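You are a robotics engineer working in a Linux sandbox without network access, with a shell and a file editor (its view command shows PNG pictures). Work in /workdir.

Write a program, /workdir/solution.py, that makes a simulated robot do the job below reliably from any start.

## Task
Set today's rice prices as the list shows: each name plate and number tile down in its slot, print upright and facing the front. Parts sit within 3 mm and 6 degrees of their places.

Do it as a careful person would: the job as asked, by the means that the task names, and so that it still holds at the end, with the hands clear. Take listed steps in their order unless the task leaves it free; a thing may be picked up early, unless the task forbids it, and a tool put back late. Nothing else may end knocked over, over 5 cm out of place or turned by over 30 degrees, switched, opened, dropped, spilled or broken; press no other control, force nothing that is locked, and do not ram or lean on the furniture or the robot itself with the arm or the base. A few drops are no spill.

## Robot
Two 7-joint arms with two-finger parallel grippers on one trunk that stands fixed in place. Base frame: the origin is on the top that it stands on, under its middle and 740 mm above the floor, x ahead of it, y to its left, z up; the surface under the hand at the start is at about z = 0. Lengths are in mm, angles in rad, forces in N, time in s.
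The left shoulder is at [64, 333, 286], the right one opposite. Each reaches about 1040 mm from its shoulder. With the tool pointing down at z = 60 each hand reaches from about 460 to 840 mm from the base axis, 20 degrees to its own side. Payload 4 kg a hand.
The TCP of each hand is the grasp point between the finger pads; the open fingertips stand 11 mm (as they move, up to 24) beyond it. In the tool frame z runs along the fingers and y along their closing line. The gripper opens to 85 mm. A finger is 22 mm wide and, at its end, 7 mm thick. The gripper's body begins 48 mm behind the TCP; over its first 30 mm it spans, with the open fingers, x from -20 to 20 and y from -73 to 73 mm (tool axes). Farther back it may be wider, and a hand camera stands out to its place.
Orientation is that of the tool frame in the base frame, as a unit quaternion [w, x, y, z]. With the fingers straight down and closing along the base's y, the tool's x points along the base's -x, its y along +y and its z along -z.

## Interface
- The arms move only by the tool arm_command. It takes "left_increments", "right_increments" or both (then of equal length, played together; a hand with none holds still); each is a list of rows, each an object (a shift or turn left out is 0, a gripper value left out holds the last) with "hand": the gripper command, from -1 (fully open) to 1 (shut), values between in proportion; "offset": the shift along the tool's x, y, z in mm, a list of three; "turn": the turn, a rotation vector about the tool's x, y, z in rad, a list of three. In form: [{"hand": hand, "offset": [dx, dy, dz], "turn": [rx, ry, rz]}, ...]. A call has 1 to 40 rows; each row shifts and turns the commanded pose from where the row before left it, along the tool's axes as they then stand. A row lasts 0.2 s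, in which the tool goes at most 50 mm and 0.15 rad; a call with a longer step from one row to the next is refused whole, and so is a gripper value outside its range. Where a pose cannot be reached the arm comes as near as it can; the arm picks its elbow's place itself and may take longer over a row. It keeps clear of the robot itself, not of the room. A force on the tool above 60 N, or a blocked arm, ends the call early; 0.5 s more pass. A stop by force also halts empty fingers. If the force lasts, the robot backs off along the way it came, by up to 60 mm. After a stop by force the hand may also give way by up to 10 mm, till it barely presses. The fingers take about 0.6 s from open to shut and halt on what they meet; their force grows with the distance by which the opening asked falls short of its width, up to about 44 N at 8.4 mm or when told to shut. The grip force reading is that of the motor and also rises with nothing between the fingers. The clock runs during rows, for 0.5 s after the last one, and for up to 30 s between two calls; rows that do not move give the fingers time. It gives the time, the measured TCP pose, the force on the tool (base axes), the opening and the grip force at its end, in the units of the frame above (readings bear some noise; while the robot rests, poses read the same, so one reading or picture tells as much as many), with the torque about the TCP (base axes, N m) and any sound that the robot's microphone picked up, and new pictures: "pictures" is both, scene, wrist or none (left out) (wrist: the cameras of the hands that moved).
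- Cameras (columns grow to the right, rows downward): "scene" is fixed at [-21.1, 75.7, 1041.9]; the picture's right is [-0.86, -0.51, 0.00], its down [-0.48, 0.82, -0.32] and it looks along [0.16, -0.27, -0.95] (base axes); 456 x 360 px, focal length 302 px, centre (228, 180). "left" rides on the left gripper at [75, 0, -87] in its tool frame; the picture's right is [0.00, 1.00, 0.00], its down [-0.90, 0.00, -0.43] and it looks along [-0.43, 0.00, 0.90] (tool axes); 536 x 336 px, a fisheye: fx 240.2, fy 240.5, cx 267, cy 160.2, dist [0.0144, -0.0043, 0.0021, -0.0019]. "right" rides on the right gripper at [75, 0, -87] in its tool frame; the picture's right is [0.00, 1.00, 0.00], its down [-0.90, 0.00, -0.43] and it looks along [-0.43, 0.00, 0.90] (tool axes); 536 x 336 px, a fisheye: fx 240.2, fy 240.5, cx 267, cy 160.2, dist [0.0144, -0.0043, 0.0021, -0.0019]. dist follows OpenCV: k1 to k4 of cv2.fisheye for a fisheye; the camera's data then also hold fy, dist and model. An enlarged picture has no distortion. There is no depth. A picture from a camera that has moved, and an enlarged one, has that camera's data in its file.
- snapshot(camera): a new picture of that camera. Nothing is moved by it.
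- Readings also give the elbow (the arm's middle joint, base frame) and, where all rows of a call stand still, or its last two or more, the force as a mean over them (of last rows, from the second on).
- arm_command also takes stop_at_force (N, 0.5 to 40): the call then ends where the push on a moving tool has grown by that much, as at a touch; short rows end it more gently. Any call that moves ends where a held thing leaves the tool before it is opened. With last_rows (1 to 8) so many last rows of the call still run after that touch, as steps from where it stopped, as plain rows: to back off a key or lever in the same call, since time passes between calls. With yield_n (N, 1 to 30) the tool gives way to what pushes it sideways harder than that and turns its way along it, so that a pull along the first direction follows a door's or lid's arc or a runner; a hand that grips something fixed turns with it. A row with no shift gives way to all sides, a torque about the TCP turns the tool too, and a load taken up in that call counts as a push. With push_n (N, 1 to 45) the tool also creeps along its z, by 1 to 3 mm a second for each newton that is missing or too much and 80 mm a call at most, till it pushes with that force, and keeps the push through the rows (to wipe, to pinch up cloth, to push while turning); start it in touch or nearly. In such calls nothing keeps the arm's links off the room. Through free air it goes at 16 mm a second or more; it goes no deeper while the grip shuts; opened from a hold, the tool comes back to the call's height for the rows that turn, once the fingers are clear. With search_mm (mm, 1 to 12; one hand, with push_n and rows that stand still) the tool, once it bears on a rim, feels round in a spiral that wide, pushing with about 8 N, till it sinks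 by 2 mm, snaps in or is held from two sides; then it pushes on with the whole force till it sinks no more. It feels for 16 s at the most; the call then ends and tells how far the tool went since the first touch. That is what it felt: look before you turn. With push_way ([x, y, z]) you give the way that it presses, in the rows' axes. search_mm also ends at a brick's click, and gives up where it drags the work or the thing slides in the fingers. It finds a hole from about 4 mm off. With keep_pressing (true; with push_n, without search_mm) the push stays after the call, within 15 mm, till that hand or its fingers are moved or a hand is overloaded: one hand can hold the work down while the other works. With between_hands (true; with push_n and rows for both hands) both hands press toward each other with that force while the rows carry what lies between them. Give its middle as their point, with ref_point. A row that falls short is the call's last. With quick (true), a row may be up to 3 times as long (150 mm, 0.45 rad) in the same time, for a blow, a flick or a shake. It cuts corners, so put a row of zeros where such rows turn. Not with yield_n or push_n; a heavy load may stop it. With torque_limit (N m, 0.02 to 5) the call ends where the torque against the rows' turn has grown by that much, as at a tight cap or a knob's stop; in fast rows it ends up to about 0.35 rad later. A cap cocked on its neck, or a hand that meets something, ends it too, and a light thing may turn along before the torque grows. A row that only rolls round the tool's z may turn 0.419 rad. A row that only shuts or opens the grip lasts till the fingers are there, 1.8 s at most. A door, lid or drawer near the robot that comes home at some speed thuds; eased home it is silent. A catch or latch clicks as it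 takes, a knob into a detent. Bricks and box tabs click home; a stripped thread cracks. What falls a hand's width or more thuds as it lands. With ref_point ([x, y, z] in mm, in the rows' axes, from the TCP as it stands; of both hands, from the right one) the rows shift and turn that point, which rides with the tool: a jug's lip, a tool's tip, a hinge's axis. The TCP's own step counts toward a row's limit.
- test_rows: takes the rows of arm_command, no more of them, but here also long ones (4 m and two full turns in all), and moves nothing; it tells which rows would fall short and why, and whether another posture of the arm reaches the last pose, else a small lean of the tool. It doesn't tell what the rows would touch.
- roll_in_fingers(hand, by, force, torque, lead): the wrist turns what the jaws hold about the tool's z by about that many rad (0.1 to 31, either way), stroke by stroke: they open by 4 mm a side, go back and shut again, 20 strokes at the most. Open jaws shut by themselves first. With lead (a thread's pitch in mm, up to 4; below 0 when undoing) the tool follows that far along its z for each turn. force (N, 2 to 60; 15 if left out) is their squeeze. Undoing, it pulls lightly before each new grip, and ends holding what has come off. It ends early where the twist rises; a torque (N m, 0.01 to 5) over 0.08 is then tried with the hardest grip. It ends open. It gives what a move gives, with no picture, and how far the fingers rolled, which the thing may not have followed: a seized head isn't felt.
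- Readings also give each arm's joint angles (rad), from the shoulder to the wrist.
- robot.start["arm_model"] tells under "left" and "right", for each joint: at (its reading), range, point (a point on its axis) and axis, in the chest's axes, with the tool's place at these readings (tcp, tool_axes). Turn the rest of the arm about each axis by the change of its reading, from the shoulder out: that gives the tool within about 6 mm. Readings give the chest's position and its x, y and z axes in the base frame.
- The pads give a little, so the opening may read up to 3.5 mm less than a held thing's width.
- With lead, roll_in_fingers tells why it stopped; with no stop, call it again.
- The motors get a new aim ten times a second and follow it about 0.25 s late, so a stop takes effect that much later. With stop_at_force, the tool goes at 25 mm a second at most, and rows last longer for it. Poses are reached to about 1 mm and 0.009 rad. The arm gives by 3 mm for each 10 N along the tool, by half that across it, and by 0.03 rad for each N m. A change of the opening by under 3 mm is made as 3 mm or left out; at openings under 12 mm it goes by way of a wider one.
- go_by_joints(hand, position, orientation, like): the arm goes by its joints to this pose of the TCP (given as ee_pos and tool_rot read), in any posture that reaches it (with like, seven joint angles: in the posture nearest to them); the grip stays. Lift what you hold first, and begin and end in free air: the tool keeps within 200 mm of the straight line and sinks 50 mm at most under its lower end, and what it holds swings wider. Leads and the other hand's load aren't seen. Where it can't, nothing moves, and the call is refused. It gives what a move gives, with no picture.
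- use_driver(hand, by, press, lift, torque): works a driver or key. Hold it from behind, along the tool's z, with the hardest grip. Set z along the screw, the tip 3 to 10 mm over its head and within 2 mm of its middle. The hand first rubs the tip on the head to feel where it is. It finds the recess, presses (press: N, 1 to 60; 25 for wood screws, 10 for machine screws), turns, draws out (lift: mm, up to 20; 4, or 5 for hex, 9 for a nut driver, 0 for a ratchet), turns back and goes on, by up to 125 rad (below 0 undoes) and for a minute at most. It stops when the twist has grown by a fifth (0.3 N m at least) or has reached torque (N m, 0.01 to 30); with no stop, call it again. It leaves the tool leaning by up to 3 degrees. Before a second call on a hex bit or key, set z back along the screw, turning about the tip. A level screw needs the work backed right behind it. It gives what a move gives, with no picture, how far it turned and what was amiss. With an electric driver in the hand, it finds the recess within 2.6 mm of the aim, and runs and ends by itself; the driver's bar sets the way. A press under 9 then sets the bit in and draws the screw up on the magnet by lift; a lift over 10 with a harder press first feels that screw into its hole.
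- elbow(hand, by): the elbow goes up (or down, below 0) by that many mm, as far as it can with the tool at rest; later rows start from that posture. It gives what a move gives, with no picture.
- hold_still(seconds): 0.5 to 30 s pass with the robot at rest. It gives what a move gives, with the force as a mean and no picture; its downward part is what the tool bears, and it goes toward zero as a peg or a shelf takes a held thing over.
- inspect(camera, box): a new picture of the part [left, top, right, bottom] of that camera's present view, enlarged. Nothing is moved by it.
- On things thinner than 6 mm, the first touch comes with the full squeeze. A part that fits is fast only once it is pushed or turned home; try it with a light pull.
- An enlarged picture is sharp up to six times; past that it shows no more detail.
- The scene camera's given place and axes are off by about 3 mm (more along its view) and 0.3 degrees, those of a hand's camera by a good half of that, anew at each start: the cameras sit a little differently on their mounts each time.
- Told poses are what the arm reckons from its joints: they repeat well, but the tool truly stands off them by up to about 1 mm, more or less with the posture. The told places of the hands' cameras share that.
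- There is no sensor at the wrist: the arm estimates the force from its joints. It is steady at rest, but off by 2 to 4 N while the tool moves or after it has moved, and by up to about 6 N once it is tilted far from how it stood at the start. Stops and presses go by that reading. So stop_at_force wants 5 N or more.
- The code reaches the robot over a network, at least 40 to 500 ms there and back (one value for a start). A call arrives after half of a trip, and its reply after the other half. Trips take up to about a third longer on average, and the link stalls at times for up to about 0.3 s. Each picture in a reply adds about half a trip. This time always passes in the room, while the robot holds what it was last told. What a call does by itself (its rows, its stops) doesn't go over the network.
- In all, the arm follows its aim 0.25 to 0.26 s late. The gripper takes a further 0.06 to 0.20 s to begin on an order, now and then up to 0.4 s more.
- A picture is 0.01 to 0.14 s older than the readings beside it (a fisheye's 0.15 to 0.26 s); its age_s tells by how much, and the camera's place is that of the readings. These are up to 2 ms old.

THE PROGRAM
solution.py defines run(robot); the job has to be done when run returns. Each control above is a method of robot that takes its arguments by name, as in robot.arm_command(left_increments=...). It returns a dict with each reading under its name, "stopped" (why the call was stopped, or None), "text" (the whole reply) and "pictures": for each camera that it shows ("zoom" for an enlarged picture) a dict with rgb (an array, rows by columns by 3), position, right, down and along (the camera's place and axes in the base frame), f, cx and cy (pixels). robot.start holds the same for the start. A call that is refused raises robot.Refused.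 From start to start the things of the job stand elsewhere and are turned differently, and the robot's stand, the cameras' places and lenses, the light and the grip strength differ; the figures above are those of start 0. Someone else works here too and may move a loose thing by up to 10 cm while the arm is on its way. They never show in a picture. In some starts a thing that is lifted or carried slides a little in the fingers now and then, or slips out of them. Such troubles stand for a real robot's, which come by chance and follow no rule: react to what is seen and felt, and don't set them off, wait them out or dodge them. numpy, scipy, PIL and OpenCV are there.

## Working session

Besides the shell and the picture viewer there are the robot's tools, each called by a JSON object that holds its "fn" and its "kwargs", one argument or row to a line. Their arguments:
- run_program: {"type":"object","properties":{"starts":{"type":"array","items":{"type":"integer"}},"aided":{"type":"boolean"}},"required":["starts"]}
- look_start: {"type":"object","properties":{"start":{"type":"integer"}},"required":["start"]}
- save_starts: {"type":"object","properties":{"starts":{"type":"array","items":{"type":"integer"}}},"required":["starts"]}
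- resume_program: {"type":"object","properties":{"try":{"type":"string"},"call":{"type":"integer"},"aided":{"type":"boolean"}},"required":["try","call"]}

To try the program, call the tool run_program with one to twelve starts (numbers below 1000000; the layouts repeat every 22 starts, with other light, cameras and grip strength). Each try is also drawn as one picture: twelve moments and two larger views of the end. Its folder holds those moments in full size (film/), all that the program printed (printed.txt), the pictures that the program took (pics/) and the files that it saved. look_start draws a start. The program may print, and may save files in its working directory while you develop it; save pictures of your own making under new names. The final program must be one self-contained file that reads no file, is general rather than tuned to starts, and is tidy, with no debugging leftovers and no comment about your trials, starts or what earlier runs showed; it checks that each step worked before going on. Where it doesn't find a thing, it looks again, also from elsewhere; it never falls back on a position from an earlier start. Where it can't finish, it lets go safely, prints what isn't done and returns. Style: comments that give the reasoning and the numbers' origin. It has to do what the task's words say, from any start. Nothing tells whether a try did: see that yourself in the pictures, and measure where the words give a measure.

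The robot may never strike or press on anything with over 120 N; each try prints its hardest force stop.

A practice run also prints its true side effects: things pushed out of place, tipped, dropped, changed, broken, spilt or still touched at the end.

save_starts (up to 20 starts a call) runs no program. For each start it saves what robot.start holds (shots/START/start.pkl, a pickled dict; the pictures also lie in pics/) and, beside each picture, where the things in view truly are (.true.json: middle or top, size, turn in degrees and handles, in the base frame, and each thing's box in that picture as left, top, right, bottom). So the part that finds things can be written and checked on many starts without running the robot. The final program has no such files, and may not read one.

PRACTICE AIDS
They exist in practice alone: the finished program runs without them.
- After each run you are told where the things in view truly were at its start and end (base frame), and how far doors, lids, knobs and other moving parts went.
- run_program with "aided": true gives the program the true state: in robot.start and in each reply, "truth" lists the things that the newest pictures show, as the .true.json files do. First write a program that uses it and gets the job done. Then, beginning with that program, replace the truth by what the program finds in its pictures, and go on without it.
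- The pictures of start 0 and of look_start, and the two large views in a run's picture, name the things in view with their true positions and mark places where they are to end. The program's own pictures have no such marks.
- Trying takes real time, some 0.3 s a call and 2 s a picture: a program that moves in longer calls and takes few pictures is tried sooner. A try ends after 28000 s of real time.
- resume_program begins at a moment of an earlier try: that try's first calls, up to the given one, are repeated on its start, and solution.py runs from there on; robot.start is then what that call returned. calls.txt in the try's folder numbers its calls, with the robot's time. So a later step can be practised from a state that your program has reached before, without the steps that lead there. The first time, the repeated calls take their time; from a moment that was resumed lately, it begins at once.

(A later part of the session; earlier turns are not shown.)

```bash
cd /workdir && cat src/e_loose.py src/f_body.py src/g_grips.py
```

```text
# ---------------------------------------------------------------------------- telling and finding pieces
def shades(tone):
    """The tones that a paint takes on in full light, with and without gloss, and down to deep shade,
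    where much of the light comes off the wood and is warm."""
    light, red, yellow = tone
    green = light - (red - yellow) / 3
    linear = (np.maximum(np.exp([green + red, green, green - yellow]) - 12, 1) / 255) ** 2.2    # sRGB's gamma
    lit = grid(np.r_[np.geomspace(0.06, 1.6, 24), np.geomspace(0.4, 1.3, 12)], (0, 0, 0.006, 0.015, 0.04))
    warm = grid(np.geomspace(0.06, 0.5, 12), np.linspace(0.1, 0.5, 5))
    colours = np.r_[lit[:, :1] * (linear + lit[:, 1:]), warm[:, :1] * linear * np.exp(warm[:, 1:] * (1, 0, -1.3))]
    return tones(255 * np.minimum(colours, 1) ** (1 / 2.2))


def tone_gap(one, other):
    """Brightness depends much on the light, so it counts little."""
    return np.linalg.norm((one - other) * (0.2, 1, 1), axis=-1)


def top_tone(picture, kind, frame):
    """The tone of a piece's top, which is blank and lit like the list; None if it is hidden."""
    half = SIZE[kind][0] / 2 - 3
    points = apply(frame, grid(np.linspace(-half, half, 16), (-1.5, 0, 1.5), [HEIGHT / 2]))
    points = points[picture.sees(points)]
    return np.median(picture.tone_at(points), axis=0) if len(points) > 10 else None


def lettering(picture, middle, kind, margin=0, scale=1):
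    """The print about the pose middle as if seen squarely, in grey. On a piece it is up to 31 high."""
    xs, zs = [scale * np.arange(-half - margin, half + margin, 0.5) for half in (PRINT_WIDTH[kind] / 2 + 2, 17)]
    return picture.read(picture.project(apply(middle, grid(xs, [0], zs)))).mean(-1).reshape(len(xs), -1)


TONE_LOW, TONE_STEP, TONE_BINS = np.array([2.2, -1.7, -1.5]), np.array([0.15, 0.05, 0.05]), (26, 70, 72)


def tone_bins(tone):
    return tuple(np.moveaxis(np.clip((tone - TONE_LOW) / TONE_STEP, 0, np.array(TONE_BINS) - 1).astype(int), -1, 0))


def tone_density(samples, blur):
    """How often each tone occurs: a histogram, blurred by so many bins."""
    counts = np.bincount(np.ravel_multi_index(tone_bins(samples), TONE_BINS), minlength=np.prod(TONE_BINS))
    return gaussian_filter(counts.reshape(TONE_BINS).astype(np.float32) / max(len(samples), 1), blur)


def skin(kind, spacing):
    """Points on a piece's surface; their normals, as long as the area that each stands for; and
    which of them may bear print, whichever way up the piece is."""
    size = SIZE[kind]
    ticks = [((np.arange(count) + 0.5) / count - 0.5) * side for count, side in zip(np.ceil(size / spacing), size)]
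    points, normals = [], []
    for axis, sign in itertools.product(range(3), (-1, 1)):
        face = grid(*[[sign * size[i] / 2] if i == axis else ticks[i] for i in range(3)])
        points.append(face)
        normals.append(np.tile(np.eye(3)[axis] * sign * size.prod() / size[axis] / len(face), (len(face), 1)))
    points = np.concatenate(points)
    inked = (np.abs(points[:, 0]) < PRINT_WIDTH[kind] / 2) & (np.abs(points[:, 2]) < HEIGHT / 2 - 4)
    return points, np.concatenate(normals), inked


class Clue:
    """For each pixel of a picture the odds, from -1 to 1, that it shows a wanted piece rather than
    what should be there. usual holds the tone densities of the table and of each group of boxes.
    The robot's pixels count for nothing, unless the piece is aloft and so may be in front of them."""

    def __init__(self, picture, groups, usual, wanted, aloft=False):
        self.picture = picture
        self.depth, labels = picture.render(groups)
        bins = tone_bins(picture.tones())
        # The small terms make a tone that fits neither count against the piece.
        odds = np.log((wanted[bins] + 3e-6) / (np.array(usual)[(np.maximum(labels, 0),) + bins] + 1e-5))
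        least = 0.7 * ramp(wanted[bins], 1e-5, 1e-4) - 1    # and one that fits both counts little
        self.odds = (np.clip(odds / 1.5, least, 1) * ((labels >= 0) | aloft)).astype(np.float32)

    def at(self, points, odds=None):
        """The odds at these points, and which of them nothing known hides (with 4 mm of doubt)."""
        pixels = self.picture.project(points)
        seen = np.linalg.norm(points - self.picture.eye, axis=-1) < self.picture.read(pixels, self.depth) + 4
        return self.picture.read(pixels, self.odds if odds is None else odds) * seen, seen


def held_clue(picture, box, paint):
    """In a hand a piece is lit otherwise and may have anything behind it. So the tones are learnt from
    this picture: those near its paint where it should be, and all that lie 10 or more outside that."""
    tone = picture.tones()
    own = (picture.render([[box]])[1] == 1) & (paint[tone_bins(tone)] > 1e-5)
    rest = picture.render([grown([box], 10)])[1] != 1
    blur = (0.8, 0.7, 0.7)
    return Clue(picture, [], [tone_density(tone[rest], blur)], paint / 4 + tone_density(tone[own], blur), aloft=True)


def change_clue(clue, before, moved):
    """The same view with odds that go by change rather than by colour: by how far a pixel's tone lies outside
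    all that an earlier picture from there has within 2 px. Boxes that are known to have moved count for nothing."""
    old, new, near = before.tones(), clue.picture.tones(), np.ones((5, 5))
    new -= np.median(new - old, axis=(0, 1))
    beyond = (np.maximum(new - cv2.dilate(old, near), cv2.erode(old, near) - new) * (0.5, 1, 1)).max(-1)
    changed = copy.copy(clue)
    changed.odds = (2 * ramp(beyond, 0.03, 0.2) - 1) * (clue.picture.render([grown(moved, 6)])[1] == 0)
    return changed


def agreement(clues, places):
    """How strongly the clues agree that the piece is at each place."""
    total, views = np.zeros(len(places)), np.zeros(len(places))
    for clue in clues:
        blur = 4 * clue.picture.focal[0] / np.linalg.norm(places.mean(0) - clue.picture.eye)    # 4 mm, in px
        odds, seen = clue.at(places, cv2.GaussianBlur(np.maximum(clue.odds, -0.3), (0, 0), blur))
        total, views = total + odds, views + seen
    return total / np.sqrt(np.maximum(views, 2))


def peaks(places, scores, count):
    """The best few places, about a piece's size apart."""
    found = []
    while len(found) < count and scores.max() > 0.1:
        found.append(places[scores.argmax()])
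        scores = scores * (np.linalg.norm(places - found[-1], axis=1) > 45)
    return found


def cover(clues, kind, middles, turns, spacing):
    """For pieces in these poses: the odds summed over their visible area, and that area. A wrong colour
    counts little where print may be, and not at all on a face seen so aslant that it mirrors."""
    points, normals, inked = skin(kind, spacing)
    places, facing = points @ turns.transpose(0, 2, 1) + middles[:, None], normals @ turns.transpose(0, 2, 1)
    total = visible = 0
    for clue in clues:
        odds, seen = clue.at(places)
        toward = clue.picture.eye - places
        area = np.maximum((unit(toward) * facing).sum(-1), 0) * seen
        matt = ramp(area / np.linalg.norm(normals, axis=1), 0.25, 0.45)
        squares = (toward ** 2).sum(-1)
        area *= squares.mean() / squares    # what is nearer fills more of the picture
        total = total + (area * np.where(odds > 0, odds, odds * matt * np.where(inked, 0.35, 1))).sum(1)
        visible = visible + (area * np.maximum(matt, odds)).sum(1)
    return total, visible


def lying(clues, kind, near):
    """Four poses near a place in which a piece covers the clues' odds best. Of 8000 random poses,
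    most of them flat or on edge, the best are kept and shaken, by ever less."""
    chance, children = np.random.default_rng(0), 60
    middles = near + chance.normal(size=(8000, 3)) * SIZE[kind].sum() / 9
    middles[:, 2] = np.abs(middles[:, 2])
    resting = chance.random((6000, 3)) * (np.pi, 0, 0) + np.tile([(0, 0, 0), (0, 1, 0), (0, 0, 1)], (2000, 1)) * np.pi / 2
    turns = Rotation.from_quat(np.r_[Rotation.from_euler("ZYX", resting).as_quat(), chance.normal(size=(2000, 4))])
    best = np.argsort(-cover(clues, kind, middles, turns.as_matrix(), 12)[0])[:16]
    for step in np.geomspace(8, 0.7, 16):
        parents = np.repeat(best, children)
        shake = chance.normal(size=(len(parents), 2, 3)) * chance.random((len(parents), 2, 1)) * step
        shake[::children] = 0
        middles, turns = middles[parents] + shake[:, 0], Rotation.from_rotvec(shake[:, 1] / 20) * turns[parents]
        scores = cover(clues, kind, middles, turns.as_matrix(), 9 if step > 2 else 5)[0].reshape(-1, children)
        best = (np.arange(len(scores)) * children + scores.argmax(1))[np.argsort(-scores.max(1))]
        best = best[:max(4, len(best) - 1)]
    return [pose(middles[i], turns[i].as_rotvec()) for i in best]


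def slid(clues, kind, frame, free):
    """Six poses near frame in which a piece covers the clues' odds best, of those that differ from it
    in the free directions only, by up to 18 mm and nearly a quarter turn."""
    ticks = [np.arange(-9, 10)] * 3 + [np.arange(-36, 37, 1.5)] * 3
    steps = grid(*[tick if is_free else [0] for tick, is_free in zip(ticks, free)])
    changes = steps * np.repeat((2, 0.04), 3)
    middles, turns = apply(frame, changes[:, :3]), frame[:3, :3] @ Rotation.from_rotvec(changes[:, 3:]).as_matrix()
    scores = -3 * np.linalg.norm(steps, axis=1)
    for batch in np.array_split(np.arange(len(steps)), 30):
        scores[batch] += cover(clues, kind, middles[batch], turns[batch], 4)[0]
    found = []
    for _ in range(6):
        found.append(nudged(frame, changes[scores.argmax()]))
        scores[np.abs(steps - steps[scores.argmax()]).max(1) < 1.6] = -np.inf
    return found


def against_flips(picture, kind, frame, others):
    """For each of the FLIPS, how many 1 mm rows of the face in view speak against it. The print
    reaches from 8 below the front's middle to 20 above it, and all else is blank."""
    toward = unit(apply(inverse(frame), picture.eye))[1]
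    against = np.zeros(4)
    if abs(toward) < 0.25:
        return against
    half = SIZE[kind][0] / 2 - 4
    for z in np.r_[-19:-12, -5:6, 13:20]:
        points = apply(frame, grid(np.arange(-half, half + 1), [np.sign(toward) * THICK / 2], [z]))
        if picture.sees(points, others).all():
            # Print is lighter or darker than both ends of its row; a shadow's edge is not.
            light = gaussian_filter1d(picture.tone_at(points)[:, 0], 0.7)
            inked = max(light.max() - light[[0, -1]].max(), light[[0, -1]].min() - light.min()) > 0.25
            for number, flip in enumerate(FLIPS):
                against[number] += inked != (toward * flip[1, 1] < 0 and z * flip[2, 2] > -8)
    return against


# ---------------------------------------------------------------------------- the robot's controls
def other_hand(hand):
    return HANDS[1 - HANDS.index(hand)]


class Body:
    """The robot's moves and cameras, and its newest readings."""

    def __init__(self, robot):
        self.robot, self.reading = robot, dict(robot.start)
        self.arms = {hand: Arm(hand, robot.start) for hand in HANDS}
        self.mount, self.cast = dict.fromkeys(CAMERAS, np.eye(4)), dict.fromkeys(CAMERAS, 0.0)
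        self.lens = {hand: Picture(robot.start["pictures"][hand]) for hand in HANDS}
        self.eye = {hand: inverse(self.tool(hand)) @ self.lens[hand].told for hand in HANDS}

    def call(self, control, **arguments):
        try:
            reply = getattr(self.robot, control)(**arguments)
        except self.robot.Refused as refusal:
            raise NoWay(str(refusal)) from refusal
        self.reading.update(reply)
        return reply

    def tool(self, hand):
        turn = Rotation.from_quat(np.roll(self.reading[f"{hand}_tool_rot"], -1))
        return pose(self.reading[f"{hand}_ee_pos"], turn.as_rotvec())

    def down(self, hand):
        """The way down, in the tool's axes."""
        return (-self.tool(hand)[2, :3]).tolist()

    def joints(self, hand):
        return np.array(self.reading[f"{hand}_joint angles"], float)

    def opening(self, hand):
        return min(self.reading[f"{hand}_gripper_width"], WIDE)

    def arm_balls(self, hand, joints, tool_balls):
        middles, radii = self.arms[hand].balls(joints[None], tool_balls)
        return np.r_[np.c_[middles[0], radii], self.arms[hand].column]

    def rows(self, hand, rows, **options):
        return self.call("arm_command", **{f"{hand}_increments": rows}, **options)["stopped"]

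    def rows_through(self, hand, targets, speed):
        """Rows that go straight from pose to pose."""
        rows, now = [], self.tool(hand)
        for target in targets:
            shift, turn = target[:3, 3] - now[:3, 3], turn_of(inverse(now) @ target)
            count = int(max(np.linalg.norm(shift) / (0.2 * speed), np.linalg.norm(turn) / 0.1)) + 1
            for k in range(count):
                axes = (now @ pose(turn=turn * k / count))[:3, :3]
                rows.append({"offset": (shift @ axes / count).tolist(), "turn": (turn / count).tolist()})
            now = target
        return rows

    def can_glide(self, hand, *targets):
        """Whether the robot would go through these poses, tested every 10."""
        rows = self.rows_through(hand, targets, 50)[:40]
        return "fall short" not in self.call("test_rows", **{f"{hand}_increments": rows})["text"]

    def glide(self, hand, *targets, speed=100.0, rest=0, **options):
        """Go through these poses, then stand for rest rows. Returns why it stopped, or None."""
        rows = self.rows_through(hand, targets, speed) + [{}] * rest
        for begin in range(0, len(rows), 40):
            stopped = self.rows(hand, rows[begin:begin + 40], **options)
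            if stopped:
                return stopped
        return None

    def reach(self, hand, *targets, within=4.0):
        """Glide through free air, and make good what the arm misses the last pose by."""
        for _ in range(3):
            stopped = self.glide(hand, *targets, rest=1)
            if stopped:
                raise Trouble(f"the {hand} hand was {stopped}")
            targets = targets[-1:]
            distance, angle = gap(self.tool(hand), targets[0])
            if distance + 50 * angle < within:    # a piece's foot is about 50 from the TCP
                return
        if distance + 50 * angle > within + 1.5:
            raise Trouble(f"the {hand} hand stays {distance:.1f} mm and {angle:.3f} rad off its aim")

    def feel(self, hand, target):
        """Go slowly to the target or till a touch; returns how far short the tool is. 10 N is twice
        the force reading's drift and half of what it takes to slide a piece in the fingers."""
        self.glide(hand, target, speed=20, stop_at_force=10)
        return gap(self.tool(hand), target)[0]

    def set_opening(self, hand, width):
        if abs(self.opening(hand) - width) > 3:
            self.rows(hand, [{"hand": 1 - 2 * width / WIDE}, {}])

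    def swing(self, hand, joints):
        """One move by the joints; returns why it stopped, or None. The control wants the tool near the
        straight line (200 aside, 50 below), so a move that bulges by half of that is made in two.
        So is one that it refuses, down to steps of 0.1 rad."""
        arm, begin = self.arms[hand], self.joints(hand)
        track = arm.chain(np.linspace(begin, joints, 13))[1][:, :3, 3]
        bulge = np.linalg.norm(track - np.linspace(track[0], track[-1], 13), axis=1).max()
        if bulge < 100 and track[:, 2].min() > track[[0, -1], 2].min() - 25:
            target = arm.tool_at(joints)
            quaternion = np.roll(Rotation.from_matrix(target[:3, :3]).as_quat(), 1)
            try:
                return self.call("go_by_joints", hand=hand, position=target[:3, 3].tolist(),
                                 orientation=quaternion.tolist(), like=joints.tolist())["stopped"]
            except NoWay as refusal:
                if np.abs(joints - begin).max() < 0.1:
                    return f"refused: {refusal}"
        halts = [begin + part * (joints - begin) for part in (0.5, 0.35, 0.65)]
        return self.swing(hand, next(filter(is_bent, halts), halts[0])) or self.swing(hand, joints)

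    def picture(self, camera, data):
        """The picture with the robot's shape, less the camera's own housing. The balls fit loosely
        in places, so they are taken 8 larger."""
        boxes = [box for hand in HANDS for box in placed(self.tool(hand), hand_boxes(self.opening(hand)))
                 if outside(np.array(data["position"]), [box]) > 10]
        balls = np.concatenate([MAST_BALLS] + [self.arm_balls(hand, self.joints(hand), WRIST_BALLS) for hand in HANDS])
        return Picture(data, self.mount[camera], self.cast[camera], boxes, balls + (0, 0, 0, 8))

    def snapshot(self, camera):
        return self.picture(camera, self.call("snapshot", camera=camera)["pictures"][camera])

    def zoom(self, hand, points):
        """An enlarged picture of these points. It is a flat projection, which stretches badly
        beyond about 45 degrees (190 px) from the lens's axis, so the box stays within that."""
        lens = self.lens[hand]
        low, high = np.maximum(lens.centre - 190, 0), np.minimum(lens.centre + 190, lens.size)
        pixels = np.clip(lens.project(points, self.tool(hand) @ self.eye[hand] @ self.mount[hand]), low, high)
        middle = (pixels.min(0) + pixels.max(0)) / 2
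        half = np.maximum(pixels.max(0) - middle + 4, 45)    # 45 makes it six times as large
        box = np.r_[np.maximum(middle - half, 0), np.minimum(middle + half, lens.size)].astype(int).tolist()
        return self.picture(hand, self.call("inspect", camera=hand, box=box)["pictures"]["zoom"])


# ---------------------------------------------------------------------------- grips
# A grip is the tool's pose in the piece's frame.
PAD = 37.0    # the pads' length; they are 22 wide
# How much wider than the piece the fingers come and go: as much as the next row allows, or where room
# is short, twice the 2 mm by which a place may be off on each side.
ROOMY, TIGHT = 14.0, 8.0


def pinched(kind, grip):
    """The piece's size between the fingers."""
    return SIZE[kind][np.abs(grip[:3, 1]).argmax()]


def gape(kind, grip):
    return pinched(kind, grip) + ROOMY


@functools.cache
def hand_shell(opening):
    """Points on the hand, close enough together that no piece fits between them."""
    return shell(hand_boxes(opening), THICK - 0.5)


def hand_gap(tool, opening, boxes, backs):
    """The least distance of the hand from the boxes, with the hand drawn back by each of backs."""
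    points = apply(tool, np.concatenate([hand_shell(opening) - back * UP for back in backs]))
    near = [box for box in boxes if outside(points[::40], [box]).min() < 40]    # a rough sieve, for speed
    return outside(points, near).min()


@functools.cache
def grips(kind):
    """All ways to pinch a piece, as (cost, grip), the firmest first."""
    size, axes, found = SIZE[kind], np.eye(3), []

    def add(cost, point, closing, way, beyond):
        """The fingers point along way and end so far beyond the point."""
        grip = pose_of_axes(point + (beyond - fingertip(size @ closing)) * way, np.cross(closing, way), closing, way)
        if hand_gap(grip, gape(kind, grip), [piece_box(np.eye(4), kind)], [0]) > 3:
            found.extend((cost, flip @ grip) for flip in FLIPS)

    # By the faces, from the top or from an end. With the pads' middle 14 under the top, the fingertips
    # stay 11 above the socket. A shallow grip serves where there is no room for that.
    for edge, along in ((2, 0), (0, 2)):
        spare = size[along] / 2 - 14
        for offset, depth, tilt in itertools.product((0, -spare, spare), (14, -2), np.radians(np.arange(-60, 61, 10))):
            way = np.sin(tilt) * axes[along] - np.cos(tilt) * axes[edge]
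            cost = 0.3 * (edge == 0) + abs(offset) / 20 + 2.5 * (depth < 0) + tilt ** 2
            if depth > 0 or abs(tilt) < 0.6:
                add(cost, (size[edge] / 2 - depth) * axes[edge] + offset * axes[along], axes[1], way, PAD / 2)
    # By the edges, from a face or, leaning more, from an end. On a piece that lies flat the fingertips'
    # lower corner stops 1 above the table.
    for across, along in [(2, 0)] + ([(0, 2)] if size[0] < WIDE else []):
        spare = size[along] / 2 - 14
        for offset, tilt in itertools.product((0, -spare, spare), np.radians(np.arange(-90, 91, 15))):
            way = np.sin(tilt) * axes[along] + np.cos(tilt) * axes[1]
            add(3 + abs(offset) / 40, offset * axes[along], axes[across], way, 12)
            if abs(tilt) < 0.8:
                beyond = (THICK / 2 - 1 - 11 * abs(np.sin(tilt))) / np.cos(tilt)
                add(3.5 + abs(offset) / 40 + 3 * abs(tilt), offset * axes[along], axes[across], way, beyond)
    return sorted(found, key=lambda option: option[0])


def makeshift_grips(kind, frame, chance):
    """Random grips from above, as (cost, grip), for a piece in a tight place. The pads' tips lie somewhere
    on the sides to be pinched; 70 square mm of a pad, a strip 3 mm deep, is the least that may hold."""
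    half, found = SIZE[kind] / 2, []
    pad = grid(np.arange(-10, 11, 2), [0], 0.5 - np.arange(1, PAD + 1))    # from the tip's middle; 2 square mm each
    for closing in np.eye(3)[half < WIDE / 2]:
        down = -frame[2, :3] + chance.normal(size=(400, 3)) * chance.random((400, 1)) * 0.6
        for way, tip in zip(unit(down * (1 - closing)), chance.uniform(-half, half, (400, 3)) * (1 - closing)):
            side = closing * chance.choice((-1, 1))
            grip = pose_of_axes(tip, np.cross(side, way), side, way)
            touching = [point for point in apply(grip, pad) if np.all(np.abs(point) < half)]
            if 2 * len(touching) > 70:
                cost = 3 + 300 / len(touching) + np.linalg.norm(np.mean(touching, axis=0)) / 30
                found.append((cost, backed(grip, fingertip(2 * half @ closing))))
    return [(cost, grip) for cost, grip in found
            if hand_gap(grip, pinched(kind, grip) + TIGHT, [piece_box(np.eye(4), kind)], [0]) > 2]


def hands_gap(kind, one, other):
    """How near two hands come while each, open, comes to or leaves the piece that the other holds."""
    return min(hand_gap(moving, gape(kind, moving), placed(holding, hand_boxes(pinched(kind, holding))), (0, 20, 50))
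               for moving, holding in ((one, other), (other, one)))
```

```bash
cd /workdir && cat src/h_world.py src/i_plan.py
```

```text
# ---------------------------------------------------------------------------- what stands where
AIM = pose(turn=(-np.radians(12), 0, 0))    # the fingers fill a picture's lower part, so a target belongs above its middle


class Piece:
    """A plate or tile. It is in a socket, or in a hand, or else at frame: exactly, or if lost, roughly."""

    def __init__(self, kind, socket):
        self.kind, self.home, self.socket = kind, socket, socket
        self.hand = self.grip = self.frame = None
        self.lost = self.shaky = False               # shaky: the grip has to be measured
        self.against = np.array([0.0, 99, 99, 99])   # the evidence against each of the FLIPS
        self.tone = self.shades = self.density = None
        self.likeness = np.zeros(len(CELLS))         # of its print to that in each of the list's cells
        self.failed = []                             # tool poses in which it could not be taken

    def __str__(self):
        return f"{self.kind} from seat {self.home[1] + 1}"

    def rest(self, frame, socket=None, lost=False):
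        self.frame, self.socket, self.lost = frame, socket, lost
        self.hand, self.grip, self.shaky = None, None, False

    def doubt(self, frame, grip):
        """It could not be taken in this pose with this grip, so it has to be looked at again."""
        self.failed.append(frame @ grip)
        if self.hand:
            self.shaky = True
        else:
            self.rest(frame, lost=True)

    def likely_flips(self):
        """Those that no more than five rows of print speak against, beyond the best."""
        return [flip for flip, against in zip(FLIPS, self.against) if against <= self.against.min() + 5]

    def learn(self, against):
        """Add evidence on the print, and turn the piece's frame to the best of the FLIPS."""
        best = (self.against + against).argmin()
        self.against = (self.against + against)[np.arange(4) ^ best]    # the half turns combine like bits
        if self.hand:
            self.grip = FLIPS[best] @ self.grip
        else:
            self.frame = self.frame @ FLIPS[best]


class World(Body):
    """The places of all things, and how the arms get about among them."""

    def __init__(self, robot):
        super().__init__(robot)
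        self.frames, self.chance = {}, np.random.default_rng(0)
        self.pieces = [Piece(kind, socket) for socket, (kind, _) in SOCKETS.items() if socket[0] != "board"]
        self.parked = set()
        self.blocked = {hand: [] for hand in HANDS}    # postures in which an arm has met something
        self.refused = {hand: [] for hand in HANDS}    # tool poses that the robot will not go to or leave

    def call(self, control, **arguments):
        """Every reply is checked for a piece that has left the fingers, which then close in on nothing."""
        reply = super().call(control, **arguments)
        for piece in self.pieces:
            if piece.hand and "left the tool" in (reply["stopped"] or ""):
                super().call("hold_still", seconds=1.0)
                piece.shaky = True
            if piece.hand and not self.holds(piece.hand, piece.kind, piece.grip):
                piece.rest(self.where(piece), lost=True)
                raise Slip("it slipped out of the fingers")
            if piece.hand and "left the tool" in (reply["stopped"] or ""):
                raise Slip("it slid in the fingers")
        return reply

    def holds(self, hand, kind, grip):
        return -4 < self.opening(hand) - pinched(kind, grip) < 4    # the pads give by up to 3.5

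    def seat(self, socket):
        return self.frames[socket[0]] @ SOCKETS[socket][1]

    def where(self, piece):
        if piece.hand:
            return self.tool(piece.hand) @ inverse(piece.grip)
        return self.seat(piece.socket) if piece.socket else piece.frame

    def thing(self, owner):
        filled = [piece.socket[1] for piece in self.pieces if piece.socket and piece.socket[0] == owner]
        if owner in BASES:
            return holder_thing(owner, filled)
        return board_thing(filled) if owner == "board" else list_thing()

    def others(self, but):
        """The pieces whose places are known, but for this one or those that this owner has."""
        return [piece for piece in self.pieces if piece is not but and not piece.lost
                and (not piece.socket or piece.socket[0] in self.frames.keys() - {but})]

    def boxes(self, but=None):
        bodies = [box for owner, frame in self.frames.items() if owner != but for box in placed(frame, BODIES[owner])]
        return bodies + [piece_box(self.where(piece), piece.kind) for piece in self.others(but)]

    def held(self, hand):
        return next((piece for piece in self.pieces if piece.hand == hand), None)

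    def load(self, hand):
        """Balls in the tool frame that cover the fingers and what they hold."""
        balls, piece = finger_balls(self.opening(hand)), self.held(hand)
        if not piece:
            return balls
        half = SIZE[piece.kind] / 2 - 10
        middles = grid(np.linspace(-half[0], half[0], int(half[0] / 10) + 1), [0], (-half[2], half[2]))
        return np.r_[balls, np.c_[apply(inverse(piece.grip), middles), np.full(len(middles), 14)]]

    def bounds(self):
        """The corners of the space to work in. Walls may stand beyond the table, so the arms stay
        near where they began and near the things, and go no farther ahead than the list."""
        ys = [self.arms[hand].shoulder[1] + side * 170 for hand in HANDS for side in (1, -1)]
        ys += [self.robot.start[f"{hand}_ee_pos"][1] + side * 120 for hand in HANDS for side in (1, -1)]
        ys += [self.frames[kind][1, 3] + side * 340 for kind in BASES if kind in self.frames for side in (1, -1)]
        ys += [piece.frame[1, 3] + side * 110 for piece in self.pieces if piece.frame is not None for side in (1, -1)]
        return np.array([(-300, min(ys)), (self.frames["list"][0, 3] + 100 if "list" in self.frames else 700, max(ys))])

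    def room(self, hand, other_joints=None, close=False):
        """The room that this arm has, with the other arm where it is or in the given posture. close
        leaves out the other hand, which the caller checks by its exact shape."""
        other = other_hand(hand)
        balls = self.arm_balls(other, self.joints(other) if other_joints is None else other_joints,
                               WRIST_BALLS if close else np.r_[HAND_BALLS, self.load(other)])
        boxes = self.boxes(but=self.held(hand) or self.held(other))
        if "list" not in self.frames:    # the list, 345 high, may then be anywhere ahead
            boxes.append(block(pose((700, 0, 0)), (960, 3000, 345)))
        return Room(self.arms[hand], boxes, np.r_[balls, MAST_BALLS], self.bounds(), self.blocked[hand])

    def travel(self, hand, joints):
        """Go to a posture by a free way. An arm that meets something notes the place and goes back."""
        self.parked.discard(hand)
        for before, node in itertools.pairwise(self.room(hand).way(self.joints(hand), joints, self.load(hand))):
            stopped = self.swing(hand, node)
            if stopped:
                self.blocked[hand].append(self.joints(hand))
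                self.swing(hand, before)
                raise Trouble(f"the {hand} arm was {stopped}")
        self.call("hold_still", seconds=0.5)    # a picture may be 0.26 s older than its readings

    def best_posture(self, hand, choices, room):
        """Of the choices (cost, tool pose), the posture that is free, easy and near, as (cost, posture)."""
        arm, best = self.arms[hand], (np.inf, None)
        for cost, tool in sorted(choices, key=lambda choice: choice[0]):
            joints = arm.postures(tool) if cost < best[0] else []
            if len(joints):
                free = room.clearance(joints, self.load(hand))
                costs = cost + arm.strain(joints) + 0.3 * np.abs(joints - self.joints(hand)).max(1)
                costs += np.where(free > 25, 30 / np.maximum(free, 25), np.inf)
                if costs.min() < best[0]:
                    best = (costs.min(), joints[costs.argmin()])
        return best

    def park_posture(self, hand):
        """High up and out to the arm's own side, where the other arm never has to go."""
        if hand in self.parked:
            return self.joints(hand)
        at = self.arms[hand].shoulder + (250, 280 if hand == "left" else -280, 130)
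        at[1] = np.clip(at[1], *(self.bounds()[:, 1] + (130, -130)))
        choices = [(back / 40, pose(at - (back, 0, 0), (0, 0, roll)) @ pose(turn=(0, np.pi, 0)))
                   for back in (0, 80) for roll in np.arange(8) * np.pi / 4]
        room = Room(self.arms[hand], self.boxes(but=self.held(hand)), MAST_BALLS, self.bounds(), self.blocked[hand])
        joints = self.best_posture(hand, choices, room)[1]
        return self.joints(hand) if joints is None else joints

    def park(self, hand):
        if hand not in self.parked:
            self.travel(hand, self.park_posture(hand))
            self.parked.add(hand)

    def go(self, hand, joints):
        """Travel with the other arm parked. If this arm is in that one's way, it makes room first."""
        try:
            self.park(other_hand(hand))
        except NoWay:
            self.park(hand)
            self.park(other_hand(hand))
        self.travel(hand, joints)

    def planning_room(self, hand):
        return self.room(hand, self.park_posture(other_hand(hand)))

    def camera_poses(self, hand, target, way, distance, rolls):
        """Tool poses from which the camera looks at the target along way; rolls are the bearings of the
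        picture's right, in degrees."""
        rights = [direction(roll, 0) for roll in rolls]
        rights = [unit(right - (right @ way) * way) for right in rights if abs(right @ way) < 0.9]
        return [pose_of_axes(target - distance * way, right, np.cross(way, right), way) @ AIM @ inverse(self.eye[hand])
                for right in rights]

    def views(self, target, distance, ways, hands=HANDS, rolls=range(0, 360, 45), apart=20):
        """Bring a camera to look at the target, again and again, and yield its hand each time. ways are
        (cost, direction); each view is so many degrees apart from those before it."""
        while True:
            options = []
            for hand in hands:
                choices = [(cost, tool) for cost, way in ways
                           for tool in self.camera_poses(hand, target, way, distance, rolls)]
                cost, joints = self.best_posture(hand, choices, self.planning_room(hand))
                options.append((cost + (hand in self.parked), hand, joints))
            _, hand, joints = min(options, key=lambda option: option[0])
            if joints is None:
                return
            used = unit(target - (self.arms[hand].tool_at(joints) @ self.eye[hand])[:3, 3])
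            ways = [(cost, way) for cost, way in ways if way @ used < np.cos(np.radians(apart))]
            try:
                self.go(hand, joints)
            except NoWay:
                continue
            yield hand


# ---------------------------------------------------------------------------- planning
LIFT = 80.0    # a piece lifted by this has its foot 24 above its neighbours' tops


def waiting(tool):
    """The tool drawn back along its fingers and LIFT higher. The camera's axis crosses the tool's
    70 ahead of the TCP, so from here it sees the place well."""
    far = backed(tool, LIFT / max(-tool[2, 2], 0.6))
    return raised(far, tool[2, 3] + LIFT - far[2, 3])


class Choice:
    """A way to do a step: with this hand and grip, from this waiting posture, at this socket if any,
    and with so much play between fingers and piece."""

    def __init__(self, cost=np.inf, hand=None, grip=None, posture=None, socket=None, play=ROOMY):
        self.cost, self.hand, self.grip, self.posture, self.socket, self.play = cost, hand, grip, posture, socket, play

    def __bool__(self):
        return self.hand is not None


class Planner:
    """The ways to bring one piece to one socket, with all else standing as it does now."""

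    def __init__(self, world, piece, goal):
        self.world, self.piece, self.kind, self.goal = world, piece, piece.kind, goal
        self.boxes = world.boxes(but=piece)
        self.rooms = {hand: world.planning_room(hand) for hand in HANDS}
        self.known, self.passable = {}, {}    # what access and can_pass have found

    def access(self, hand, frame, grip, play=ROOMY):
        """The waiting postures from which the hand can work on the piece in this pose, and their costs."""
        key, shut = (hand, (frame @ grip).tobytes()), pinched(self.kind, grip)
            self.known[key] = self.find_access(hand, frame @ grip, shut, shut + play)

    def find_access(self, hand, tool, shut, wide, rises=(0, 25, 60)):
        arm, room, nothing = self.world.arms[hand], self.rooms[hand], (np.zeros((0, 7)), np.zeros(0))
        # The hand comes from above, since unknown things may stand beside it.
        if tool[2, 2] > -0.4 or apply(tool, hand_shell(shut))[:, 2].min() < 0:
            return nothing
        down = arm.postures(tool)
        if not len(down) or any(close_to(refused, tool, 12, 0.1) for refused in self.world.refused[hand]):
            return nothing
        costs, free, good = arm.strain(down), room.clearance(down), np.ones(len(down), bool)
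        for target in (raised(tool, LIFT), waiting(tool)):
            joints, there = arm.follow(down, target)
            good &= there & (arm.margin(joints) > 0.03) & (np.abs(joints - down).max(1) < 0.9)
            costs, free = np.maximum(costs, arm.strain(joints)), np.minimum(free, room.clearance(joints))
        good &= free > 4
        if not good.any():
            return nothing
        spare = hand_gap(tool, wide, self.boxes, (0, 12, 35, 70))
        if spare < 0.3 or min(hand_gap(raised(tool, up), shut, self.boxes, [0]) for up in rises) < 0:
            return nothing
        return joints[good], costs[good] + 12 / free[good] + 3 * ramp(spare, 5, 0) + 4 * (1 + tool[2, 2])

    def at_socket(self, hand, socket, grip):
        return self.access(hand, self.world.seat(socket), grip)

    def is_free(self, socket):
        """Nothing is in the socket or lies across it."""
        way_in = shell([piece_box(raised(self.world.seat(socket), SOCKET + 2), self.kind)], THICK - 0.5)
        return outside(way_in, self.boxes).min() > 0

    def setting_grips(self):
        """The grips with which the piece can stand upright under the hand."""
        return [(cost, grip) for cost, grip in grips(self.kind) if grip[2, 2] < -0.4 and grip[2, 3] > 0]

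    def direct(self, frame, socket):
        """The cheapest way to take the piece from this pose and set it into the socket."""
        best = Choice()
        for (cost, grip), hand in itertools.product(self.setting_grips(), HANDS):
            cost += 0.6 * (hand in self.world.parked) + self.failures(frame @ grip)
            if cost + 0.8 > best.cost:    # no posture costs less than 0.4
                continue
            takes, take_costs = self.access(hand, frame, grip)
            puts, put_costs = self.at_socket(hand, socket, grip) if len(takes) else (takes, None)
            if len(puts):
                costs = cost + take_costs + (put_costs + 0.7 * np.abs(takes[:, None] - puts).max(2)).min(1)
                if costs.min() < best.cost:
                    best = Choice(costs.min(), hand, grip, takes[costs.argmin()])
        return best

    def failures(self, tool):
        """The cost for each failed grip that this one is like: 4, or 2 if only roughly or with the hand turned round."""
        return sum(2 + 2 * close_to(failed, tool, 12, 0.3) for failed in self.piece.failed if gap(failed, tool)[0] < 25
                   and np.all(np.abs(np.diag(inverse(failed) @ tool)) > 0.9))

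    def free_sockets(self):
        """The goal and the piece's home first, then the others of its kind from near to far."""
        sockets = [socket for socket, (kind, _) in SOCKETS.items() if kind == self.kind and self.is_free(socket)]
        return sorted(sockets, key=lambda socket: (socket != self.piece.home) *
                      gap(self.world.seat(socket), self.world.seat(self.goal))[0])

    def relays(self):
        """The free sockets from which a fresh grip can take the piece to the goal, with that step's cost."""
        steps = {socket: self.direct(self.world.seat(socket), self.goal) for socket in self.free_sockets()
                 if socket != self.goal}
        return {socket: steps[socket].cost for socket in sorted(steps, key=lambda s: steps[s].cost) if steps[socket]}

    def outlet(self, hand, grip):
        return self.setting(hand, grip, [self.goal]) or self.setting(hand, grip, self.relays)

    def setting(self, hand, grip, sockets):
        """The way into the first of the sockets that this hand gets to with this grip."""
        for socket in sockets if grip[2, 3] > 0 else ():
            postures, costs = self.at_socket(hand, socket, grip)
            if len(costs) and self.is_free(socket):
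                costs = costs + 0.7 * np.abs(postures - self.world.joints(hand)).max(1)
                return Choice(costs.min(), hand, grip, postures[costs.argmin()], socket)
        return Choice()

    def receiving(self, giver, grip):
        """The grips with which the other hand can take the piece from this one, and then set it down."""
        hand = other_hand(giver)
        for relayed, (_, other) in itertools.product((False, True), self.setting_grips()):
            if pinched(self.kind, other) == THICK and self.setting(hand, other, self.relays if relayed else [self.goal]) \
                    and hands_gap(self.kind, grip, other) > 4:
                yield other

    def can_pass(self, giver, grip):
        key = (giver, grip.tobytes())
        if key not in self.passable:
            self.passable[key] = not_empty(self.receiving(giver, grip))
        return self.passable[key]

    def returning(self, giver, grip):
        """The grips with which the other hand can take the piece only to give it back in a better grip."""
        for _, other in grips(self.kind):
            if pinched(self.kind, other) == THICK and hands_gap(self.kind, grip, other) > 4 \
                    and self.can_pass(other_hand(giver), other):
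                yield other

    def onward(self, hand, grip):
        """The added cost of going on from this grip: 5 if the piece has to change hands twice."""
        if self.outlet(hand, grip) or self.can_pass(hand, grip):
            return 0
        return 5 if not_empty(self.returning(hand, grip)) else np.inf

    def taking(self):
        """How to pick the piece up: for the goal, for a relay by another socket, or else in any way from
        which it gets there. The last ways cost 8 more, as they take several steps."""
        frame, best = self.world.where(self.piece), Choice()
        if len(self.piece.likely_flips()) == 1:
            best = self.direct(frame, self.goal)
            for socket, rest in self.relays.items() if best.cost > 8 else ():
                relayed = self.direct(frame, socket)
                relayed.cost += rest + 2
                best = min(best, relayed, key=lambda option: option.cost)
        if best.cost > 12:
            best = self.indirect(frame, grips(self.kind), ROOMY, best)
        if best.cost > 18:
            best = self.indirect(frame, makeshift_grips(self.kind, frame, self.world.chance), TIGHT, best)
        return best

    def indirect(self, frame, offered, play, best):
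        """The cheapest of the offered grips, if it beats best, from which the piece gets to a socket or into
        the other hand, whichever way round its print turns out to be."""
        options = []
        for (cost, grip), hand in itertools.product(offered, HANDS):
            postures, costs = self.access(hand, frame, grip, play)
            if len(costs):
                cost += 8 + costs.min() + self.failures(frame @ grip)
                options.append(Choice(cost, hand, grip, postures[costs.argmin()], play=play))
        for option in sorted(options, key=lambda option: option.cost)[:25]:
            if option.cost < best.cost:
                option.cost += max(self.onward(option.hand, flip @ option.grip) for flip in self.piece.likely_flips())
                best = min(best, option, key=lambda option: option.cost)
        return best

    def shifts(self, frame):
        """Level shifts, the best first, along which the piece at most rubs on things and which gain it room.
        With 50 all round any grip fits."""
        posts = [block(pose((*arm.column[0, :2], 0)), (170, 170, 300)) for arm in self.world.arms.values()]
        posts.append(block(pose(), (170, 170, 300)))    # the hand needs more room at the arms' and the mast's feet
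        box = piece_box(frame, self.kind)
        core, outline = shell(grown([box], -2.5), 7), shell([box], 15)
        rubbing = min(outside(core, self.boxes).min() - 0.5, 0)
        low, high = self.world.bounds()

        def room(shift):
            return np.minimum(outside(outline + shift, self.boxes + posts), 50).mean()

        gains = []
        for bearing in range(0, 360, 10):
            for length in range(5, 181, 5):
                shift = length * direction(bearing, 0)
                x, y = (frame[:3, 3] + shift)[:2]
                if outside(core + shift, self.boxes).min() < rubbing or not (60 < x < high[0] and low[1] + 90 < y < high[1] - 90):
                    break
                if length % 30 == 0:
                    gains.append((room(shift) - room(0) - length / 25, shift))
        return [shift for gain, shift in sorted(gains, key=lambda option: -option[0]) if gain > 2]

    def dragging(self):
        """How the shut fingertips can press on top of the piece and drag it: a choice and a shift."""
        frame, chance = self.world.where(self.piece), self.world.chance
        points, normals, _ = skin(self.kind, 7)
        normals = unit(normals) @ frame[:3, :3].T
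        tops = np.flatnonzero(normals[:, 2] > 0.65)
        options = []
        for top in chance.choice(tops, 600) if len(tops) else ():
            if len(options) >= 60:
                break
            lean, point = chance.normal(size=3) * (0.45, 0.45, 0), points[top] * np.where(SIZE[self.kind] > THICK, 0.6, 1)
            tool = pose(apply(frame, point), lean) @ pose(turn=(0, 0, chance.uniform(0, 2 * np.pi))) @ pose(turn=(0, np.pi, 0))
            corner = np.abs(normals[top] @ tool[:3, :2]) @ (11, 7)    # the tips' lowest corner is what touches
            tool = pose(corner * normals[top]) @ backed(tool, fingertip(0))
            for hand in HANDS:
                postures, costs = self.find_access(hand, tool, 0, 0, rises=[0])
                if len(costs):
                    cost = costs.min() + np.linalg.norm(point) / 8
                    options.append(Choice(cost, hand, inverse(frame) @ tool, postures[costs.argmin()]))
        options.sort(key=lambda option: option.cost)
        for shift, option in itertools.product(self.shifts(frame)[:80], options[:15]):
            arm, joints = self.world.arms[option.hand], option.posture[None]
            track = [pose(part * shift) @ frame @ option.grip for part in np.linspace(0, 1, 10)]
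            for tool in track + [waiting(track[-1])]:
                joints, there = arm.follow(joints, tool)
                if not (there[0] and arm.margin(joints)[0] > 0.03 and self.rooms[option.hand].clearance(joints)[0] > 4
                        and hand_gap(tool, 0, self.boxes, (0, 30)) > 1):
                    break
            else:
                return option, shift
        return Choice(), None

    def blocker(self):
        """A socketed neighbour that has to go before the piece can be taken, or None. More and more of
        the nearest are left out of account; the one with which a way opens is needed for sure."""
        outline = shell([piece_box(self.world.where(self.piece), self.kind)], 10)
        neighbours = [other for other in self.world.others(self.piece) if other.socket]
        neighbours.sort(key=lambda other: outside(outline, [piece_box(self.world.where(other), other.kind)]).mean())
        emptier = copy.copy(self.world)
        for other in neighbours[:6]:
            emptier.pieces = [piece for piece in emptier.pieces if piece is not other]
            if Planner(emptier, self.piece, self.goal).taking():
                return other
        return None

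    def meeting(self, tool, back):
        """Postures in which the hand that holds the piece offers it, and the other hand waits so far back
        from this pose in the piece's frame. Each arm comes from its own side."""
        world, giver = self.world, self.piece.hand
        taker, tools = other_hand(giver), {giver: self.piece.grip, other_hand(giver): tool}
        wrists = unit(np.array([backed(tools[hand], 200)[:3, 3] for hand in HANDS]))
        leftward = unit(wrists[0] - wrists[1])
        inward = unit(np.cross(leftward, np.cross(leftward, wrists.sum(0) + 1e-3)))
        own = pose_of_axes((0, 0, 0), inward, leftward, np.cross(inward, leftward))
        # The lower and the nearer the middle, the better; a piece that slips then has less far to fall.
        places = grid((330, 260, 400), (0, -110, 110), (250, 330, 420), (60, 90, 25, -10), (0, -30, 30))
        prices = np.abs(places - places[0]) @ (1 / 200, 1 / 300, 1 / 200, 1 / 100, 1 / 100)
        best = (np.inf, None, None)
        for price, (*at, dip, bearing) in sorted(zip(prices, places.tolist())):
            if price + 3 > best[0]:    # two postures hardly cost less than 3
                break
            frame = pose(at, (0, 0, np.radians(bearing))) @ pose(turn=(0, np.radians(dip), 0)) @ inverse(own)
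            if not len(world.arms[taker].postures(frame @ tool)):
                continue
            cost, offer = world.best_posture(giver, [(price, frame @ tools[giver])], self.rooms[giver])
            if cost > best[0] or offer is None:
                continue
            arm, near = world.arms[taker], world.arms[taker].postures(frame @ tool)
            far, there = arm.follow(near, backed(frame @ tool, back))
            free = np.minimum(world.room(taker, offer, close=True).clearance(near, world.load(taker)),
                              world.room(taker, offer).clearance(far, world.load(taker)) + 10)
            good = there & (arm.margin(far) > 0.05) & (np.abs(far - near).max(1) < 0.9) & (free > 20)
            costs = np.where(good, cost + np.maximum(arm.strain(near), arm.strain(far)) + 30 / np.maximum(free, 20), np.inf)
            if costs.min() < best[0]:
                best = (costs.min(), offer, far[costs.argmin()])
        return best[1:]
```

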